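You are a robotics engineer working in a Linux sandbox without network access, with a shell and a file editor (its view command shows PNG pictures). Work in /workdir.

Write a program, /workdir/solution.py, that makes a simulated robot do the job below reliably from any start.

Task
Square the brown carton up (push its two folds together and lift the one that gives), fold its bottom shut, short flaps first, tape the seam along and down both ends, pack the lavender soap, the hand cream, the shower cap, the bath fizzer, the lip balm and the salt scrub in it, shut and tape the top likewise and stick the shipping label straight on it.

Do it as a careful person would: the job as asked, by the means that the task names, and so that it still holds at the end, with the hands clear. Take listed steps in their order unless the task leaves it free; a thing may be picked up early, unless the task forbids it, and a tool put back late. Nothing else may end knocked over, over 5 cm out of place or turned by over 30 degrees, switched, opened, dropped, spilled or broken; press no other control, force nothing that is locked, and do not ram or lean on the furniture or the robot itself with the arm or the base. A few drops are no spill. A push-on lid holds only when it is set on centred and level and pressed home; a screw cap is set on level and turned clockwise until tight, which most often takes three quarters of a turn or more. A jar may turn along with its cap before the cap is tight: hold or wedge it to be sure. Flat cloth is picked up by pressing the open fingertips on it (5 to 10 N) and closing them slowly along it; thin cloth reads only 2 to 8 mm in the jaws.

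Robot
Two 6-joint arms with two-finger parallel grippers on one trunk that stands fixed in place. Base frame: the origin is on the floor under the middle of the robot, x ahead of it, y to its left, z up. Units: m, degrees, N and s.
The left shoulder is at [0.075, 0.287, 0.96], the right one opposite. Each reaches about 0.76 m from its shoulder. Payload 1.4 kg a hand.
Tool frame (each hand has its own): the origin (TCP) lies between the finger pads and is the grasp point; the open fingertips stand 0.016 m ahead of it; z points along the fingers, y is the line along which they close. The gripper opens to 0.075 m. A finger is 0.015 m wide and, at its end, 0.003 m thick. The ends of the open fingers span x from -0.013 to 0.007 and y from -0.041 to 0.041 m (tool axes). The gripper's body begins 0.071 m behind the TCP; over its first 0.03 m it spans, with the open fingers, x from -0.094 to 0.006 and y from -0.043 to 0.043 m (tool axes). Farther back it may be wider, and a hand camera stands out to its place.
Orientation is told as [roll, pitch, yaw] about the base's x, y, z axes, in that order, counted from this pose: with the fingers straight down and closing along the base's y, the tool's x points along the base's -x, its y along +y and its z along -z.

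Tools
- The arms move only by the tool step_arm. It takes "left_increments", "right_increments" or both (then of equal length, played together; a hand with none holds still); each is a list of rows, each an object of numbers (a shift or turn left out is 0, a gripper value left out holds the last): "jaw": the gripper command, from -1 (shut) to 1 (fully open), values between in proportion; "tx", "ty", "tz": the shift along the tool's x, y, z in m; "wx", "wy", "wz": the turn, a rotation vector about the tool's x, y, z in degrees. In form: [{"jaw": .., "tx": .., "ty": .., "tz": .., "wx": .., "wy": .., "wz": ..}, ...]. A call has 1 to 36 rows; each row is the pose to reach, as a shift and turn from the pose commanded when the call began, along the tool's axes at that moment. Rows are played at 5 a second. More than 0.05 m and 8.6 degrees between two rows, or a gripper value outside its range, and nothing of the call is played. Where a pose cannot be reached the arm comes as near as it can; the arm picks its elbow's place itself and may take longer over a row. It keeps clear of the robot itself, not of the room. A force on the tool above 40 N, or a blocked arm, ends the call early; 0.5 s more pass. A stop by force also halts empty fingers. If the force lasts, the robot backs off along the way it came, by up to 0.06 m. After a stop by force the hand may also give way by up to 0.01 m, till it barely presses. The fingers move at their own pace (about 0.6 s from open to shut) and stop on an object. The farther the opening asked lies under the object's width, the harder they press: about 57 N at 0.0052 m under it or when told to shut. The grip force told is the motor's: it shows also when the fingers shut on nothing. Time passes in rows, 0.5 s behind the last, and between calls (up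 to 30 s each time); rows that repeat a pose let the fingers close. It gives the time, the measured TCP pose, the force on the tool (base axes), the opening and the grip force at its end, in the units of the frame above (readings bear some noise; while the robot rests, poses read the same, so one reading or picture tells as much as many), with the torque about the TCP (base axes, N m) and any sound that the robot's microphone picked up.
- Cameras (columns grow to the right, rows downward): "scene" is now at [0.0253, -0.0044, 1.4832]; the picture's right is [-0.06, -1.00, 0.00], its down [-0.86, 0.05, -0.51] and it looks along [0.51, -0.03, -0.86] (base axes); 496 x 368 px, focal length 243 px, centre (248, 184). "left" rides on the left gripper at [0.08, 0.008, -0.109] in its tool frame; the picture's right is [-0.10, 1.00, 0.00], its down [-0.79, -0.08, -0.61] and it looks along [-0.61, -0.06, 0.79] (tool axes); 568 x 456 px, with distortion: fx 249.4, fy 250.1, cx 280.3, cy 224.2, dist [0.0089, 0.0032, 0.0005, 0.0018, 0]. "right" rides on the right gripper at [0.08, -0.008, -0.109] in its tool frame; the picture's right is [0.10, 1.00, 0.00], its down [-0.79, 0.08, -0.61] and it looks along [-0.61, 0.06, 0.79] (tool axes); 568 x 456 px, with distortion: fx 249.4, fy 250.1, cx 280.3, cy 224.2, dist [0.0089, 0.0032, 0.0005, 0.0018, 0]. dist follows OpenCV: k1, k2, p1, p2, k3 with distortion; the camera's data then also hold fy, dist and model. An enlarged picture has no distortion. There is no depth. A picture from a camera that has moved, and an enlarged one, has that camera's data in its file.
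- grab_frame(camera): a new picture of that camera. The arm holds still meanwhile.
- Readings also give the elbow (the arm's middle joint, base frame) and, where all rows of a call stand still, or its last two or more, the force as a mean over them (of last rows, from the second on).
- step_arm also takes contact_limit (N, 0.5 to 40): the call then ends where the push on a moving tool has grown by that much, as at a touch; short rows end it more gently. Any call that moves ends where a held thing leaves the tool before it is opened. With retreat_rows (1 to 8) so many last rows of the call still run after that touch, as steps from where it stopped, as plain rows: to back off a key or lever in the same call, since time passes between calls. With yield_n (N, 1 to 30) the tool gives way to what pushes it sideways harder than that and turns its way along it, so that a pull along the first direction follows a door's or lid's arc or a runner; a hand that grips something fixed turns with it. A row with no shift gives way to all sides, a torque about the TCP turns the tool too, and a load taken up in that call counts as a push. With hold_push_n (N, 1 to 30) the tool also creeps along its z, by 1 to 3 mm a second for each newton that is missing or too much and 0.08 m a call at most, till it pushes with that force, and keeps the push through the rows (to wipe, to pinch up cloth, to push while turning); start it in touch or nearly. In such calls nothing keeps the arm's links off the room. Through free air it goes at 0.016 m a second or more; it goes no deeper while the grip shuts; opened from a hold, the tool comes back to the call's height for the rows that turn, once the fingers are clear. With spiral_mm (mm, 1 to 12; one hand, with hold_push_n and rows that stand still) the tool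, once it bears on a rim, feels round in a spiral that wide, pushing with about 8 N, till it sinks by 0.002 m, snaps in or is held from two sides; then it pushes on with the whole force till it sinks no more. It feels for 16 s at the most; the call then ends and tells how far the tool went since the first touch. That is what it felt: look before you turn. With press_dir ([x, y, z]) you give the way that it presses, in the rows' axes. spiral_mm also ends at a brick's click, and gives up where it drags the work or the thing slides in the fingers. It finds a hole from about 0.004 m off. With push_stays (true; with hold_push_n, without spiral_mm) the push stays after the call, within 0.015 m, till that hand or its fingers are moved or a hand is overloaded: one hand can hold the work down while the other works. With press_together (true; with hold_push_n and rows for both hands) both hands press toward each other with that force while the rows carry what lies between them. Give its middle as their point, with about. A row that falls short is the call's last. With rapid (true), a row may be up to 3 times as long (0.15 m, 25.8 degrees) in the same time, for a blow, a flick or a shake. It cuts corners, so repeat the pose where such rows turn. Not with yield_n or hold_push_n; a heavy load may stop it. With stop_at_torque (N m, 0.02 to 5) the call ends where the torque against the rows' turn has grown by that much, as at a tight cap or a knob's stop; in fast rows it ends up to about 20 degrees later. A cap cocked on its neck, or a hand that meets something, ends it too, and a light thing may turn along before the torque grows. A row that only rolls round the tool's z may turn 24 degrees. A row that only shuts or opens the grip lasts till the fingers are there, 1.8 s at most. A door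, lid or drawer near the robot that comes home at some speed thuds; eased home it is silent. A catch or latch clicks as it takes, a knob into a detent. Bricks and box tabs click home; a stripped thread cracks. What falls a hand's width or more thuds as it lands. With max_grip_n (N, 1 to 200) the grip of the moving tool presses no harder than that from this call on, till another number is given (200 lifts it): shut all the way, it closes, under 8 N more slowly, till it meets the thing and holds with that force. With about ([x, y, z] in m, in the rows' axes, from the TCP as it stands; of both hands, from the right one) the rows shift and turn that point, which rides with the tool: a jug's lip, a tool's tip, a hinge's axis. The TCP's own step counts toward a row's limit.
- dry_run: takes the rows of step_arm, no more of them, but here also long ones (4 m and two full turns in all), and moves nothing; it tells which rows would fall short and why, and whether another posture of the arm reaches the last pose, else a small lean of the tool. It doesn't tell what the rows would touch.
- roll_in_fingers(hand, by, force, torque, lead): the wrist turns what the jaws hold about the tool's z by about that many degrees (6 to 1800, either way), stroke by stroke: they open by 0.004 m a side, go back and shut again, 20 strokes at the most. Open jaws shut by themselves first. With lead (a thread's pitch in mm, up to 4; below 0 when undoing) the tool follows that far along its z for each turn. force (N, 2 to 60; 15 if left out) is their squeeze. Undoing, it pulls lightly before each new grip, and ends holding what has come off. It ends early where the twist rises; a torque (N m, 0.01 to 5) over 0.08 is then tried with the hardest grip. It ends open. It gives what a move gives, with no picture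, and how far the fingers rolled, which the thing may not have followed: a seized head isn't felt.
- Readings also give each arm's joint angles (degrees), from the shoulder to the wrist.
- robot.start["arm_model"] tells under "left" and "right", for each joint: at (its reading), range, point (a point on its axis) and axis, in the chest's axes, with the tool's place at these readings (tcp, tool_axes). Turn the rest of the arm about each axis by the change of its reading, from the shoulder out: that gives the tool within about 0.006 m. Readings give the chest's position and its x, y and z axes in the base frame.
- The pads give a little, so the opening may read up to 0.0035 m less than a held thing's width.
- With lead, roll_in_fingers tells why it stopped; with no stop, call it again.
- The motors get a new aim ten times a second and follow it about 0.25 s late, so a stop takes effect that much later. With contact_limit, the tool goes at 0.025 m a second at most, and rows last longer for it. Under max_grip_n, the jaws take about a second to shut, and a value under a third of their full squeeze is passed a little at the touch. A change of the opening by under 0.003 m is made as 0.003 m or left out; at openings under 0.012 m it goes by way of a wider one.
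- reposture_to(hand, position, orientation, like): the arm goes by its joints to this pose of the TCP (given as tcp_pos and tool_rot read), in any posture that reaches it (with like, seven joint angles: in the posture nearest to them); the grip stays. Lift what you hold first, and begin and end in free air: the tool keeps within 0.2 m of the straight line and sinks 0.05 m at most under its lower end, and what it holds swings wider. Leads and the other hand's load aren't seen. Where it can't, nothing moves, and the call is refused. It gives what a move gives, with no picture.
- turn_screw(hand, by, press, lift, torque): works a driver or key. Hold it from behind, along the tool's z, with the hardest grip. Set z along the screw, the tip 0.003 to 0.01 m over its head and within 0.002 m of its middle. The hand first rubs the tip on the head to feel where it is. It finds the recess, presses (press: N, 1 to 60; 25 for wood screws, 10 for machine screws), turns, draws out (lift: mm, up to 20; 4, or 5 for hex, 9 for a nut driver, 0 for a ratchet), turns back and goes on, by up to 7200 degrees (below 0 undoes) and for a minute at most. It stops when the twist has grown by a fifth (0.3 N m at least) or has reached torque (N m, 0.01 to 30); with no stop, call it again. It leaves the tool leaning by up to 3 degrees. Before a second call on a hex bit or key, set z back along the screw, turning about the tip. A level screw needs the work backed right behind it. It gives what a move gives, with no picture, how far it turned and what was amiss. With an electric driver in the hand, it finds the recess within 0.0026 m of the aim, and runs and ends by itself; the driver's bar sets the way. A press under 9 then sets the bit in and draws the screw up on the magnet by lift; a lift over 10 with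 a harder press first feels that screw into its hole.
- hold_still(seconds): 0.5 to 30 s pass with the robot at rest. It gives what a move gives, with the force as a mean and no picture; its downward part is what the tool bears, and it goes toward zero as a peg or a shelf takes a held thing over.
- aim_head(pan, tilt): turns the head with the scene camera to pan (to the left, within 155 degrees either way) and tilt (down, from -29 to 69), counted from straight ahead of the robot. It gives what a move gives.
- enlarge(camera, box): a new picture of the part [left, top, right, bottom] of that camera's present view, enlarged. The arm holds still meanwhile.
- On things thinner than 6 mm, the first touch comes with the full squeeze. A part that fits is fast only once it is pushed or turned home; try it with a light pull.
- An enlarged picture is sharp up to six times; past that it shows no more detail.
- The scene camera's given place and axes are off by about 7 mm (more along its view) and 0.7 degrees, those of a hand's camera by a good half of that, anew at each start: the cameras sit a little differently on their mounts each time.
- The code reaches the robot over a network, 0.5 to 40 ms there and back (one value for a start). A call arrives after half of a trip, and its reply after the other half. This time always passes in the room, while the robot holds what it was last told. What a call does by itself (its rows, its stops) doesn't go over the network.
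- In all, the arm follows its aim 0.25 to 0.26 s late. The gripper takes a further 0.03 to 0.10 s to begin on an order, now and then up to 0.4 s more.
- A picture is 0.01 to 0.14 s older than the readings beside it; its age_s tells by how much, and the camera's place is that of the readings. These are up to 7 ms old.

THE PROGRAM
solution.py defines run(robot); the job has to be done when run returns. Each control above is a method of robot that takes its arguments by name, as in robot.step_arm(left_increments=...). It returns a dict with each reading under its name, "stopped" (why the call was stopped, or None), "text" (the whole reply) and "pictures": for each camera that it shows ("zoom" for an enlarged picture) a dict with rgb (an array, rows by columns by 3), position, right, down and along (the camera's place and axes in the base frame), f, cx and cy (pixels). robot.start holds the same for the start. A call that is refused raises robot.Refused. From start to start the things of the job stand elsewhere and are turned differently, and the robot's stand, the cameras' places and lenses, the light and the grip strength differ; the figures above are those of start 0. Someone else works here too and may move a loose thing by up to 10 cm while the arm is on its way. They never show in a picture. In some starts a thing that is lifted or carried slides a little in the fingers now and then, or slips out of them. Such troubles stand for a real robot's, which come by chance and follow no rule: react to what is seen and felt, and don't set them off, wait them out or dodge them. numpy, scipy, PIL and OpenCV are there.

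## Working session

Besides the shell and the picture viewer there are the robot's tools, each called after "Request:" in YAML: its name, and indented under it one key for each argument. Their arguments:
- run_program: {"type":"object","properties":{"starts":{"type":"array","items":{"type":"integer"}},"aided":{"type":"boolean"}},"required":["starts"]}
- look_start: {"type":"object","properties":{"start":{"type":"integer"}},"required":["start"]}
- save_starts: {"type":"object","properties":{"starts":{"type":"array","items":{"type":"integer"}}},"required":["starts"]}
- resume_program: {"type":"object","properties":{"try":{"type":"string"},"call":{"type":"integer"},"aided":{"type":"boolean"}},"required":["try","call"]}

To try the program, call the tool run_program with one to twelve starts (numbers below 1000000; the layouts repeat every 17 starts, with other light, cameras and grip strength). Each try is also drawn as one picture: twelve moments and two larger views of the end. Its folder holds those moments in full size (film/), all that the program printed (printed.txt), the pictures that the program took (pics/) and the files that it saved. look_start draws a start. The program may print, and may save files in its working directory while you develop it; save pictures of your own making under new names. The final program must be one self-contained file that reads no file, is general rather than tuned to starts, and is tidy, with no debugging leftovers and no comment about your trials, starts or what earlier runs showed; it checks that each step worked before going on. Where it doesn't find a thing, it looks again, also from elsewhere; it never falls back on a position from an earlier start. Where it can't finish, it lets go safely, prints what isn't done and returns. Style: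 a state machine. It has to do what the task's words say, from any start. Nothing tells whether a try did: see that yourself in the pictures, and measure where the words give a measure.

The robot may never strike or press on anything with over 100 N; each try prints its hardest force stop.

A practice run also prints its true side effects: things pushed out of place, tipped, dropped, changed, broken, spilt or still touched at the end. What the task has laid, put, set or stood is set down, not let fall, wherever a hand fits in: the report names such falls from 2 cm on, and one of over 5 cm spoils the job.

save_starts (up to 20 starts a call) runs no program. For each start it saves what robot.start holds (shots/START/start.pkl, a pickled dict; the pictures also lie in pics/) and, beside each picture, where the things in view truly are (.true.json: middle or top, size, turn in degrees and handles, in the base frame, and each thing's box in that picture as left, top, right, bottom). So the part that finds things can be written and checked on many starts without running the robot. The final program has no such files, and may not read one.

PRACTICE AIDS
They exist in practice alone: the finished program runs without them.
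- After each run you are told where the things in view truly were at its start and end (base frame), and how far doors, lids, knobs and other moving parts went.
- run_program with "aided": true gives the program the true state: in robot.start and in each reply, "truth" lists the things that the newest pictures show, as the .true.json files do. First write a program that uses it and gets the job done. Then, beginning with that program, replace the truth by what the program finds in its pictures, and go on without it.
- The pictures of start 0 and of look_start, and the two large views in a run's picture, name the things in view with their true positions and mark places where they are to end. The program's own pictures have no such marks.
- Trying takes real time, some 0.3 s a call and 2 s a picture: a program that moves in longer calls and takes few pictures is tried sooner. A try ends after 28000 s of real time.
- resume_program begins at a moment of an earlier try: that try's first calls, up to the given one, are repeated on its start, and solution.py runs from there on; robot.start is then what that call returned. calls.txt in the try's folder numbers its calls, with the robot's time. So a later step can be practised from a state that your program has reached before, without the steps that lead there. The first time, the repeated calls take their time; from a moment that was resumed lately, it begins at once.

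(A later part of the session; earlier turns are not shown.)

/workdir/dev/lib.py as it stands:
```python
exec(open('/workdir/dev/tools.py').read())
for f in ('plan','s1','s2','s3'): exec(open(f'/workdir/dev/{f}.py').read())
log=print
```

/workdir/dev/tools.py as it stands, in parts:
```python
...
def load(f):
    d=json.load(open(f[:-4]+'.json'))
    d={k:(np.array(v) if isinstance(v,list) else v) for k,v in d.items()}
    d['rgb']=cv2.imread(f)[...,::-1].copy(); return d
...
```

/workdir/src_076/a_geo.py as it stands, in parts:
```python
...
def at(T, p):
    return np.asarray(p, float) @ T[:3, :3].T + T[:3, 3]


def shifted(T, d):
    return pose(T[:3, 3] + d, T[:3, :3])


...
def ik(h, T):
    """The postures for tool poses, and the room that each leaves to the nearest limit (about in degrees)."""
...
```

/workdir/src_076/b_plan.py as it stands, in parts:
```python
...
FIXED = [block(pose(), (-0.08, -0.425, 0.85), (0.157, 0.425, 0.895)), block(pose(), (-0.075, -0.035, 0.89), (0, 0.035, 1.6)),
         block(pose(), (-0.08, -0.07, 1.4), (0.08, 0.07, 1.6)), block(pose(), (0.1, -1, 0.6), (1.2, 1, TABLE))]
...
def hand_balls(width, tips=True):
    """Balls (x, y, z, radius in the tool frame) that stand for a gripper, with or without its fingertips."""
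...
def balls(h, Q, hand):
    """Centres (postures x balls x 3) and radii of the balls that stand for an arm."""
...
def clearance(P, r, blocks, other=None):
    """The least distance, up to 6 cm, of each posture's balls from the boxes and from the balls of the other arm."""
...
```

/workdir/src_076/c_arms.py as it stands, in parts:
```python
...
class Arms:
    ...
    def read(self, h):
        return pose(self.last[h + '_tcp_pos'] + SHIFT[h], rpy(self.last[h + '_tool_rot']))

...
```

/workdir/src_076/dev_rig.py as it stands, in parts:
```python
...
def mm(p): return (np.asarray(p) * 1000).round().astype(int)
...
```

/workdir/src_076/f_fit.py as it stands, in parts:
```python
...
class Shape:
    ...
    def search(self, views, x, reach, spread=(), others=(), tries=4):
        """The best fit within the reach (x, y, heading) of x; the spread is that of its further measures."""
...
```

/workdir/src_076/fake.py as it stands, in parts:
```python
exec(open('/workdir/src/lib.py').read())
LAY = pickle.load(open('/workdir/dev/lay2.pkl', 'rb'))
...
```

```bash
cd /workdir/src && cat > /tmp/a.py <<'EOF'
exec(open('/workdir/src/lib.py').read())
import re
out=pickle.load(open('/workdir/runs/078_start15/probe.pkl','rb'))
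print(out[2][-1][:900])
for y,yaw,lean,pitch,z,jaw,Ts,text in out:
    m=[int(a) for a in re.findall(r"row (\d+)[^;\n]*?robot's body",text)]
    if not m: print(y,yaw,lean,pitch,z,jaw,'none',text[:60].replace('\n',' ')); continue
    k=min(m)-1; T=Ts[k]; q=ik('right',T)[0]; P,r=balls('right',q,hand_balls(.075*(jaw>0)))
    c=np.array([clearance(P[:,[i]],r[[i]],FIXED[:1])[0] for i in range(len(r))]); c2=c.copy(); c2[62:]=1
    i=c2.argmin()
    print(y,yaw,lean,pitch,z,jaw,'x',mm(T[0,3]),'body',mm(c2[i]),i,mm(P[0,i]),'cam',mm(c[62:].min()))
EOF
python3 /tmp/a.py | cut -c1-700
```

```text
right hand would fall short: row 26, 27, 28, 29, 30, 31, 32, 33, 34, 35, 36 (row 26: the arm would meet the robot's body; short by 0.007 m and 0.0 degrees; no clear posture reaches the last pose from here)
-0.16 18 0 -30 0.765 1 x 165 body 32 59 [ 197 -115  833] cam -2
-0.16 18 0 -30 0.765 -1 x 165 body 32 59 [ 197 -115  833] cam -2
-0.16 18 0 -30 0.79 1 x 175 body 26 47 [ 193 -102  839] cam 23
-0.16 18 0 -30 0.79 -1 x 175 body 36 42 [ 197 -142  827] cam 23
-0.16 18 0 -30 0.82 1 x 185 body 22 38 [ 187 -112  845] cam 54
-0.16 18 0 -30 0.82 -1 x 185 body 32 35 [ 187 -155  829] cam 54
-0.16 18 0 -30 0.85 1 x 185 body 9 33 [ 169 -123  849] cam 60
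-0.16 18 0 -30 0.85 -1 x 185 body 18 31 [ 174 -162  840] cam 60
-0.16 18 0 -30 0.88 1 none every row is in reach
-0.16 18 0 -30 0.88 -1 none every row is in reach
-0.16 18 0 -30 0.92 1 none right hand would fall short: row 1, 2, 3, 4, 5, 6, 7 (row 1:
-0.16 18 0 -30 0.92 -1 none right hand would fall short: row 1, 2, 3, 4, 5, 6, 7 (row 1:
-0.25 0 0 0 0.765 1 x 195 body 31 57 [ 199 -283  846] cam -30
-0.25 0 0 0 0.765 -1 x 195 body 31 57 [ 199 -283  846] cam -30
-0.25 0 0 0 0.79 1 x 185 body 21 57 [ 189 -283  871] cam -5
-0.25 0 0 0 0.79 -1 x 185 body 21 57 [ 189 -283  871] cam -5
-0.25 0 0 0 0.82 1 x 210 body 46 57 [ 214 -283  901] cam 25
-0.25 0 0 0 0.82 -1 x 210 body 46 57 [ 214 -283  901] cam 25
-0.25 0 0 0 0.85 1 x 210 body 47 17 [ 209 -292  860] cam 55
-0.25 0 0 0 0.85 -1 x 210 body 47 17 [ 209 -254  860] cam 55
-0.25 0 0 0 0.88 1 x 200 body 37 15 [ 197 -290  877] cam 60
-0.25 0 0 0 0.88 -1 x 200 body 37 15 [ 197 -253  877] cam 60
-0.25 0 0 0 0.92 1 x 155 body 9 13 [ 151 -289  906] cam 60
-0.25 0 0 0 0.92 -1 x 155 body 9 13 [ 151 -252  906] cam 60
-0.25 0 0 -45 0.765 1 x 140 body 42 57 [ 200 -283  819] cam -2
-0.25 0 0 -45 0.765 -1 x 140 body 42 57 [ 200 -283  819] cam -2
-0.25 0 0 -45 0.79 1 x 165 body 43 20 [ 187 -295  810] cam 32
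-0.25 0 0 -45 0.79 -1 x 165 body 43 20 [ 187 -257  810] cam 32
-0.25 0 0 -45 0.82 1 x 175 body 28 17 [ 181 -292  828] cam 60
-0.25 0 0 -45 0.82 -1 x 175 body 28 17 [ 181 -254  828] cam 60
-0.25 0 0 -45 0.85 1 none right hand would fall short: row 1, 26, 27, 28, 29, 30, 31, 
-0.25 0 0 -45 0.85 -1 none right hand would fall short: row 1, 26, 27, 28, 29, 30, 31, 
-0.25 0 0 -45 0.88 1 none right hand would fall short: row 1, 2, 3, 4, 5, 6, 7 (row 1:
-0.25 0 0 -45 0.88 -1 none right hand would fall short: row 1, 2, 3, 4, 5, 6, 7 (row 1:
-0.25 0 0 -45 0.92 1 none right hand would fall short: row 1, 2, 3, 4, 5, 6, 7, 8, 9, 
-0.25 0 0 -45 0.92 -1 none right hand would fall short: row 1, 2, 3, 4, 5, 6, 7, 8, 9, 
-0.2 90 0 0 0.765 1 x 220 body 16 43 [ 170 -112  825] cam 43
-0.2 90 0 0 0.765 -1 x 220 body 19 50 [ 187 -116  846] cam 43
-0.2 90 0 0 0.79 1 x 220 body 1 43 [ 170 -112  850] cam 45
-0.2 90 0 0 0.79 -1 x 220 body 19 50 [ 187 -116  871] cam 45
-0.2 90 0 0 0.82 1 x 215 body -3 43 [ 166 -112  880] cam 53
-0.2 90 0 0 0.82 -1 x 215 body 15 50 [ 182 -116  901] cam 53
-0.2 90 0 0 0.85 1 x 205 body -10 39 [ 157 -136  895] cam 60
-0.2 90 0 0 0.85 -1 x 205 body 27 43 [ 193 -112  910] cam 60
-0.2 90 0 0 0.88 1 x 135 body -21 32 [  94 -189  877] cam 60
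-0.2 90 0 0 0.88 -1 x 135 body -21 14 [ 138 -189  877] cam 60
-0.2 90 0 0 0.92 1 none every row is in reach
-0.2 90 0 0 0.92 -1 none every row is in reach
-0.16 70 20 0 0.765 1 x 200 body 12 47 [ 178 -145  838] cam 31
-0.16 70 20 0 0.765 -1 x 200 body 30 59 [ 198 -155  852] cam 31
-0.16 70 20 0 0.79 1 x 200 body 7 42 [ 174 -146  849] cam 32
-0.16 70 20 0 0.79 -1 x 200 body 30 59 [ 198 -155  877] cam 32
-0.16 70 20 0 0.82 1 x 200 body 6 38 [ 170 -148  864] cam 44
-0.16 70 20 0 0.82 -1 x 200 body 32 59 [ 198 -155  907] cam 44
-0.16 70 20 0 0.85 1 x 200 body 1 31 [ 159 -150  850] cam 60
-0.16 70 20 0 0.85 -1 x 200 body 35 33 [ 195 -162  848] cam 60
-0.16 70 20 0 0.88 1 x 135 body -17 30 [  98 -140  880] cam 60
-0.16 70 20 0 0.88 -1 x 135 body -22 15 [ 136 -163  876] cam 60
-0.16 70 20 0 0.92 1 none every row is in reach
-0.16 70 20 0 0.92 -1 none every row is in reach
-0.16 70 -20 0 0.765 1 x 235 body 8 9 [197 -99 921] cam -11
-0.16 70 -20 0 0.765 -1 x 235 body 8 9 [197 -99 921] cam -11
-0.16 70 -20 0 0.79 1 x 235 body 13 59 [ 181 -136  855] cam -8
-0.16 70 -20 0 0.79 -1 x 235 body 13 59 [ 181 -136  855] cam -8
-0.16 70 -20 0 0.82 1 x 235 body 5 47 [ 174 -131  859] cam 19
-0.16 70 -20 0 0.82 -1 x 235 body 13 59 [ 181 -136  885] cam 19
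-0.16 70 -20 0 0.85 1 x 215 body -15 47 [ 154 -131  889] cam 48
-0.16 70 -20 0 0.85 -1 x 215 body 9 59 [ 161 -136  915] cam 48
-0.16 70 -20 0 0.88 1 x 195 body -10 37 [ 153 -122  893] cam 60
-0.16 70 -20 0 0.88 -1 x 195 body 17 38 [ 179 -153  906] cam 60
-0.16 70 -20 0 0.92 1 none every row is in reach
-0.16 70 -20 0 0.92 -1 none every row is in reach
-0.05 30 0 -15 0.765 1 x 185 body 23 59 [190  -9 842] cam -11
-0.05 30 0 -15 0.765 -1 x 185 body 23 59 [190  -9 842] cam -11
-0.05 30 0 -15 0.79 1 x 185 body 10 47 [179   4 846] cam 14
-0.05 30 0 -15 0.79 -1 x 185 body 22 59 [190  -9 867] cam 14
-0.05 30 0 -15 0.82 1 x 190 body 11 38 [175  -6 849] cam 44
-0.05 30 0 -15 0.82 -1 x 190 body 27 59 [195  -9 897] cam 44
-0.05 30 0 -15 0.85 1 x 190 body 7 33 [167 -17 848] cam 60
-0.05 30 0 -15 0.85 -1 x 190 body 25 33 [185 -49 848] cam 60
-0.05 30 0 -15 0.88 1 none every row is in reach
-0.05 30 0 -15 0.88 -1 none every row is in reach
-0.05 30 0 -15 0.92 1 none every row is in reach
-0.05 30 0 -15 0.92 -1 none every row is in reach
-0.3 -70 0 0 0.765 1 x 220 body 19 29 [ 176 -323  825] cam 13
-0.3 -70 0 0 0.765 -1 x 220 body 23 57 [ 190 -315  846] cam 13
-0.3 -70 0 0 0.79 1 x 220 body 7 29 [ 176 -323  850] cam 16
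-0.3 -70 0 0 0.79 -1 x 220 body 22 57 [ 190 -315  871] cam 16
-0.3 -70 0 0 0.82 1 x 215 body 2 29 [ 171 -323  880] cam 33
-0.3 -70 0 0 0.82 -1 x 215 body 18 57 [ 185 -315  901] cam 33
-0.3 -70 0 0 0.85 1 x 200 body -10 24 [ 157 -320  895] cam 56
-0.3 -70 0 0 0.85 -1 x 200 body 25 29 [ 191 -310  910] cam 56
-0.3 -70 0 0 0.88 1 x 180 body -19 15 [ 141 -311  877] cam 60
-0.3 -70 0 0 0.88 -1 x 180 body 14 17 [ 175 -300  890] cam 60
-0.3 -70 0 0 0.92 1 x 180 body 9 12 [ 146 -319  906] cam 60
-0.3 -70 0 0 0.92 -1 x 180 body 21 13 [ 177 -296  906] cam 60
```

```bash
cd /workdir/src && sed -n 150,200p a_geo.py; cat > /tmp/a.py <<'EOF'
exec(open('/workdir/src/lib.py').read())
import re
from scipy.optimize import least_squares
out=pickle.load(open('/workdir/runs/078_start15/probe.pkl','rb'))
D=[];tags=[]
for y,yaw,lean,pitch,z,jaw,Ts,text in out:
    m=re.search(r"row (\d+): the arm would meet the robot's body; short by ([0-9.]+)",text)
    if m and jaw>0 and z<.87: D.append(shifted(Ts[int(m[1])-1],X*.0025)); tags.append((yaw,lean,pitch,z))
D=np.array(D)
def dist(p,n):
    B=p[:3*n].reshape(n,3); P=np.stack([at(T,np.c_[B[:,0],0*B[:,0],B[:,1]]) for T in D])
    x=P[...,0]-.157; z=np.maximum(p[-2]-P[...,2],P[...,2]-p[-1])
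    return (np.hypot(np.maximum(x,0),np.maximum(z,0))+np.minimum(np.maximum(x,z),0)-B[:,2]).min(1)
for n,p0 in ((2,[-.044,-.12,.06,-.02,-.03,.05]),(3,[-.044,-.14,.06,-.03,-.06,.06,-.01,-.01,.05])):
    r=least_squares(dist,p0+[.85,.895],args=(n,),loss='soft_l1',f_scale=.003); print(n,r.x.round(3),np.abs(r.fun).mean().round(4)); print([(t,int(f*1000)) for t,f in zip(tags,r.fun) if abs(f)>.005])
EOF
python3 /tmp/a.py
```

```text
def links(h, Q):
    """For postures Q: the places of the joints from the shoulder out, and the axes of the link behind each."""
    s = SIDE[h]
    R1 = spin(2, -s * Q[..., 0])
    R2 = R1 @ spin(1, Q[..., 1])
    R3 = R2 @ spin(1, Q[..., 2] - 90)
    R4 = R3 @ spin(1, Q[..., 3])
    R5 = R4 @ spin(2, s * (Q[..., 4] - 90)) @ spin(0, -s * Q[..., 5]) @ FLANGE
    shoulder = SHOULDER[h] + SHIFT[h] + R1 @ V(0.02, 0, 0)
    elbow = shoulder + R2 @ V(0, 0, 0.264)
    wrist = elbow + R3 @ V(0.245, 0, 0.06)
    return (shoulder, elbow, wrist, wrist + R4 @ V(0.074, 0, 0)), (R2, R3, R4, R5)


def fk(h, q):
    p, R = links(h, q)
    return pose(p[3] + R[3] @ TOOL, R[3])


def ik(h, T):
    """The postures for tool poses, and the room that each leaves to the nearest limit (about in degrees)."""
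    s, R = SIDE[h], T[..., :3, :3]
    w = T[..., :3, 3] - R @ TOOL - SHOULDER[h] - SHIFT[h]
    swing = np.degrees(np.arctan2(w[..., 1], w[..., 0]))
    M = spin(2, -swing) @ R @ FLANGE.T
    yaw = np.degrees(np.arcsin(np.clip(M[..., 1, 0], -1, 1)))
    pitch = np.degrees(np.arctan2(-M[..., 2, 0], M[..., 0, 0]))
    roll = np.degrees(np.arctan2(-M[..., 1, 2], M[..., 1, 1]))
    out, up = np.hypot(w[..., 0], w[..., 1]) - 0.02 - 0.074 * cos(pitch), w[..., 2] + 0.074 * sin(pitch)
    d, a, b = np.hypot(out, up), 0.264, np.hypot(0.245, 0.06)
    q2 = np.degrees(np.arctan2(out, up) - np.arccos(np.clip((a * a + d * d - b * b) / (2 * a * d), -1, 1)))
    q3 = 180 + np.degrees(np.arctan2(0.06, 0.245) - np.arccos(np.clip((a * a + b * b - d * d) / (2 * a * b), -1, 1)))
    Q = np.stack([-s * swing, q2, q3, wrap(pitch - q2 - q3 + 90), 90 + s * yaw, -s * roll], -1)
    stretch, axis = a + b - d, np.hypot(w[..., 0], w[..., 1]) - 0.06
    turning = np.minimum(Q - ZERO[h] - LIMITS[:, 0], LIMITS[:, 1] + ZERO[h] - Q).min(-1)
    return Q, np.minimum(turning, 333 * np.minimum(stretch, axis))


def jacobian(h, q, point):
    """The motion of a point on the tool, and the tool's turn, for a radian of each joint."""
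    s = SIDE[h]
    p, R = links(h, q)
    axis = np.array([-s * Z, R[0][:, 1], R[0][:, 1], R[0][:, 1], s * R[2][:, 2], -s * R[3][:, 2]])
    origin = np.array([SHOULDER[h] + SHIFT[h], *p, p[3]])
    return np.r_[np.cross(axis, point - origin).T, axis.T]


def weight(h, q):
    """The torques of the arm's own weight on its joints."""
2 [-0.052 -0.103  0.065 -0.021 -0.043  0.065  0.836  0.916] 0.0047
[((0, 0, 0, 0.79), -13), ((0, 0, 0, 0.82), 10), ((0, 0, 0, 0.85), 10), ((90, 0, 0, 0.85), -14), ((70, 20, 0, 0.765), 7), ((70, -20, 0, 0.85), -11), ((30, 0, -15, 0.79), -6), ((-70, 0, 0, 0.765), 12), ((-70, 0, 0, 0.79), 7), ((-70, 0, 0, 0.85), -12)]
3 [-0.053 -0.133  0.039 -0.027 -0.063  0.071 -0.017 -0.035  0.062  0.843  0.856] 0.0038
[((0, 0, 0, 0.79), -13), ((0, 0, 0, 0.82), 10), ((0, 0, 0, 0.85), 16), ((90, 0, 0, 0.79), -5), ((70, 20, 0, 0.765), 6), ((70, 20, 0, 0.85), 6), ((-70, 0, 0, 0.765), 5)]
```

```bash
cd /workdir/src; ls -la; wc -l *.py; cat mk.sh; cat x3.py; cat dev_rig.py
```

```text
total 212
drwxr-xr-x  2 agent agent  4096 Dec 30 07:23 .
drwxr-xr-x 12 agent agent  4096 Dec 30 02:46 ..
-rw-r--r--  1 agent agent  6674 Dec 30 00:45 a_geo.py
-rwxr-xr-x  1 agent agent   379 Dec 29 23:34 all.sh
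-rw-r--r--  1 agent agent 10044 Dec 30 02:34 b_plan.py
-rw-r--r--  1 agent agent  9997 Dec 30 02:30 c_arms.py
-rw-r--r--  1 agent agent  1104 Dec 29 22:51 d_carton.py
-rw-r--r--  1 agent agent  7522 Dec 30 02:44 dev_rig.py
-rw-r--r--  1 agent agent 14648 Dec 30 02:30 e_eyes.py
-rw-r--r--  1 agent agent  7755 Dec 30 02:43 f_fit.py
-rw-r--r--  1 agent agent  5461 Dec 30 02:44 fake.py
-rw-r--r--  1 agent agent  3021 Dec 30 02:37 g_shapes.py
-rw-r--r--  1 agent agent 14878 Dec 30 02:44 h_bench.py
-rw-r--r--  1 agent agent 11713 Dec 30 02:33 i_square.py
-rw-r--r--  1 agent agent 10650 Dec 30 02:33 j_flaps.py
-rw-r--r--  1 agent agent  7029 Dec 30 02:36 k_gun.py
-rw-r--r--  1 agent agent  7274 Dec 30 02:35 k_tape.py
-rw-r--r--  1 agent agent  4270 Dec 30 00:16 l_flip.py
-rw-r--r--  1 agent agent  4292 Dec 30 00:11 lib.py
-rw-r--r--  1 agent agent  5086 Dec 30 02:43 m_pack.py
-rwxr-xr-x  1 agent agent   155 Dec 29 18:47 mk.sh
-rw-r--r--  1 agent agent  4105 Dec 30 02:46 n_label.py
-rw-r--r--  1 agent agent  8148 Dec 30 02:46 o_job.py
-rw-r--r--  1 agent agent   356 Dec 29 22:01 x1.py
-rw-r--r--  1 agent agent  1070 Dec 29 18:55 x2.py
-rw-r--r--  1 agent agent    69 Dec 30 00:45 x3.py
-rw-r--r--  1 agent agent  1943 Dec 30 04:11 x4.py
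-rw-r--r--  1 agent agent   922 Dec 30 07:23 x5.py
   206 a_geo.py
   183 b_plan.py
   207 c_arms.py
    26 d_carton.py
   100 dev_rig.py
   243 e_eyes.py
   134 f_fit.py
    73 fake.py
    43 g_shapes.py
   288 h_bench.py
   200 i_square.py
   201 j_flaps.py
   134 k_gun.py
   153 k_tape.py
    76 l_flip.py
    59 lib.py
   101 m_pack.py
    81 n_label.py
   196 o_job.py
     4 x1.py
    15 x2.py
     3 x3.py
    38 x4.py
    14 x5.py
  2778 total
#!/bin/bash
cd /workdir/src; cat [a-z]_*.py dev_rig.py "$@" > /workdir/solution.py; python3 -c "import ast;ast.parse(open('/workdir/solution.py').read())"
def trial(g, job):
    g.strict = False; job.TRIES = 2
    job.run()
import pickle, os, time, sys, glob
np.set_printoptions(precision=4, suppress=True, linewidth=170)
def log(*a):
    with open('log.txt', 'a') as f: print(*a, file=f)
def each(run, name):
    with open(f'/workdir/runs/{run}/{name}.pkl', 'rb') as f:
        while True:
            try: yield pickle.load(f)
            except EOFError: return
def cam_pose(pic): return pose(pic['position'], np.column_stack([pic['right'], pic['down'], pic['along']]))
def mm(p): return (np.asarray(p) * 1000).round().astype(int)
def true_carton(T, way):
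    T = {t['name'][13:]: t for t in T if t['name'].startswith('brown carton')}
    def now(n, d=0): return T[n]['now'] if n in T else d
    th = now('left wall', now('right wall', 180 - now('back wall', 90))); c = T.get('')
    if way == SIDEWAYS: return None
    order = {STANDING: 'left front right back', UPRIGHT: 'right front left back', LYING: 'left back right front'}[way].split()
    ends = ('top', 'bottom') if way == UPRIGHT else ('bottom', 'top')
    fl = [now(f'{n} {e} flap', np.nan) for e in ends for n in order]
    if way == LYING: return V(*c['centre'][:2], c['yaw'] + 90, th, *fl) if c else None
    if way == UPRIGHT and 'inside' in T: return V(*T['inside']['top'][:2], wrap(T['inside']['yaw'] - 30, 180) + 30, 90, *fl)
    if not c: return None
    R = turn(Z, c['yaw'] + 180 * (way == STANDING)); return V(*(V(*c['centre'][:2]) + (R @ V(-0.075 * cos(th), -0.075 * sin(th) - 0.00175, 0))[:2]), wrap(c['yaw'] + 180 * (way == STANDING)), th, *fl)
def truths(T):
    out = {}
    if 'red tape gun' in T: t = T['red tape gun']; out['tape gun'] = spot_of(flat(*t['centre'][:2], t['yaw']) @ pose(V(0.1393, -0.05, 0) + ROLL))
    if 'shipping label' in T: t = T['shipping label']; out['label feeder'] = V(*t['centre'][:2], t['yaw'] + 90)
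    if 'gift tray' in T: t = T['gift tray']; out['tray'] = V(*t['centre'][:2], t['yaw'])
    if 'carton leaflet' in T: t = T['carton leaflet']; out['leaflet'] = spot_of(flat(*t['centre'][:2], t['yaw'] + 90) @ pose([-.0965, 0, 0]))
    for good in GOODS:
        if good[0] in T: t = T[good[0]]; out[good[0]] = V(*t['centre'][:2], t['yaw'])
    return out
def brief(x): return ' '.join(f'{v:.0f}' for v in (*x[:2] * 1000, *x[2:8]))
class Dev(Bench):
    strict, snaps, stop_at = True, True, ()
    def __init__(self, robot):
        self.n = 0; self.fresh = []; super().__init__(robot)
    def call(self, name, **kw):
        r = super().call(name, **kw); self.n += 1
        if 'truth' in r and r['pictures']: self.fresh = r['truth']
        if name == 'step_arm':
            extra = [l for l in r['text'].split('\n') if not l.startswith(('t:', 'stops so far', 'left_', 'right_', 'chest', 'head', 'left joints', 'right joints'))]
            if extra: log('   call', self.n, '|', ' / '.join(extra).replace("the force on the tool changed by as much as was asked; the commanded pose now lies on the row's line, as far along as the tool got", 'CONTACT')[:300])
        return r
    def everything(self): return [self.carton, self.gun, self.feeder, self.tray, self.leaflet]
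    def enter(self, job, state):
        log(f'== {state} call {self.n} t {self.last.get("t", 0):.0f} cpu {time.process_time():.0f}')
        d = {k: getattr(self, k) for k in ('bias', 'push', 'drag', 'sent', 'aim', 'n', 'edge')}
        d.update(stamp=stamp(self.last), state=state, SHIFT=SHIFT, ZERO=ZERO, mount=self.eyes.mount, whole={k: v for k, v in self.eyes.whole.__dict__.items() if k not in ('nearest', 'tints')}, way=self.carton.way, taped=self.carton.taped,
                 x={t.name: t.x for t in self.everything() + self.goods}, things=[t.name for t in self.things], lie={t.name: (t.shapes + [t.shape]).index(t.shape) for t in self.everything() + self.goods}, job={k: v for k, v in job.__dict__.items() if k != 'g'})
        with open('states.pkl', 'ab') as f: pickle.dump(d, f)
        if state in self.stop_at: raise SystemExit
    def restore(self, job, d):
        self.__dict__.update({k: d[k] for k in ('bias', 'push', 'drag', 'sent', 'aim', 'n', 'edge')}); SHIFT.update(d['SHIFT']); ZERO.update(d['ZERO'])
        self.eyes.mount = d['mount']; self.eyes.whole = View.__new__(View); self.eyes.whole.__dict__.update(d['whole']); self.carton.shape = CARTON[d['way']]; self.carton.taped = d.get('taped', set())
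        self.goods = [t for t in self.goods if t.name in d['x']]
        for t in self.everything() + self.goods:
            t.x = d['x'][t.name]; t.lost = t.name not in d['things']
            if 'lie' in d: t.shape = (t.shapes + [BARE_FEEDER])[d['lie'][t.name]]
        self.things = [t for t in self.everything() + self.goods if t.name in d['things']]; job.__dict__.update(d['job'])
        if 'lie' not in d:
            self.edge = np.r_[self.edge, -.4]
            self.gun.x = spot_of(flat(*self.gun.x) @ pose(ROLL)); job.failures = dict.fromkeys(job.STEPS, 0)
            job.gun_spot = self.gun.x if job.gun_home is not None else None
            job.gun_home = self.gun.x if job.gun_home is None else spot_of(job.gun_home @ pose(ROLL))
    def report(self, thing, fits, views):
        ev, mean, count, shape, x = max(fits, key=lambda f: f[0])
        true = true_carton(self.fresh, CARTON.index(shape)) if thing is self.carton else truths({t['name']: t for t in self.fresh}).get(thing.name)
        log(f'      [{self.n}] see {thing.name}: {brief(x)} r{mean:.2f} n{count}', *[f'({f[0]:.0f})' for f in fits if len(fits) > 1], '' if true is None else '| true ' + brief(true))
        with open('fits.pkl', 'ab') as f: pickle.dump((self.n, thing.name, CARTON.index(shape) if thing is self.carton else None, thing.x, x, true, [(v.T, v.f, v.c, v.arms, cv2.imencode('.png', v.rgb)[1]) for v in views]), f)
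    def show(self, tag='', hands=HANDS, F=None):
        out = []
        for h in hands:
            T = self.tcp(h); R = np.eye(3) if F is None else F[:3, :3].T; p = at(T, self.load[h].point); p = p if F is None else at(inv(F), p)
            out.append(f"{h[0]} {mm(p)} e{mm(-R @ self.error(h))} {gap(T, self.aim[h])[1]:.0f}d F{(R @ self.force(h)).round().astype(int)} w{self.width(h) * 1000:.0f}")
        log(f'[{self.n}] {tag}', ' | '.join(out))
    def snap(self, p, times=2.5):
        if not self.snaps: return
        u, v = self.eyes.whole.pixel(p); H, W = self.eyes.whole.rgb.shape[:2]; a, b = W / times / 2, H / times / 2
        u = np.clip(u, a, W - a); v = np.clip(v, b, H - b)
        self.call('enlarge', camera='scene', box=[int(u - a), int(v - b), int(u + a), int(v + b)])
        true = true_carton(self.fresh, self.carton.way); log(f'      [{self.n}] snap', '' if true is None else brief(true))
def check(h, Ts, blocks=(), width=0.0, other=None, tag=''):
    Q, room = ik(h, np.array(Ts))
    log('   check', tag, h, 'room', room.round(), 'apart', mm(clearance(*balls(h, Q, hand_balls(width)), [], other)) if other is not None else '')
def resumed(robot):
    """The saved state that fits robot.start, if this is a resumed try."""
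    if robot.start['t'] < 1: return None
    for f in sorted(glob.glob('/workdir/runs/*/states.pkl'))[::-1]:
        for d in each(f.split('/')[-2], 'states'):
            if 'stamp' in d and np.allclose(d['stamp'], stamp(robot.start), atol=2e-4): return d
    raise RuntimeError('no state')
def stamp(r): return np.r_[r['left_tcp_pos'], r['right_tcp_pos']]
def run(robot):
    d = resumed(robot)
    if d: Eyes.__init__ = lambda self, g: setattr(self, 'g', g)
    g = Dev(robot); job = Job(g)
    if d: g.restore(job, d)
    try: trial(g, job)
    except SystemExit: pass
```

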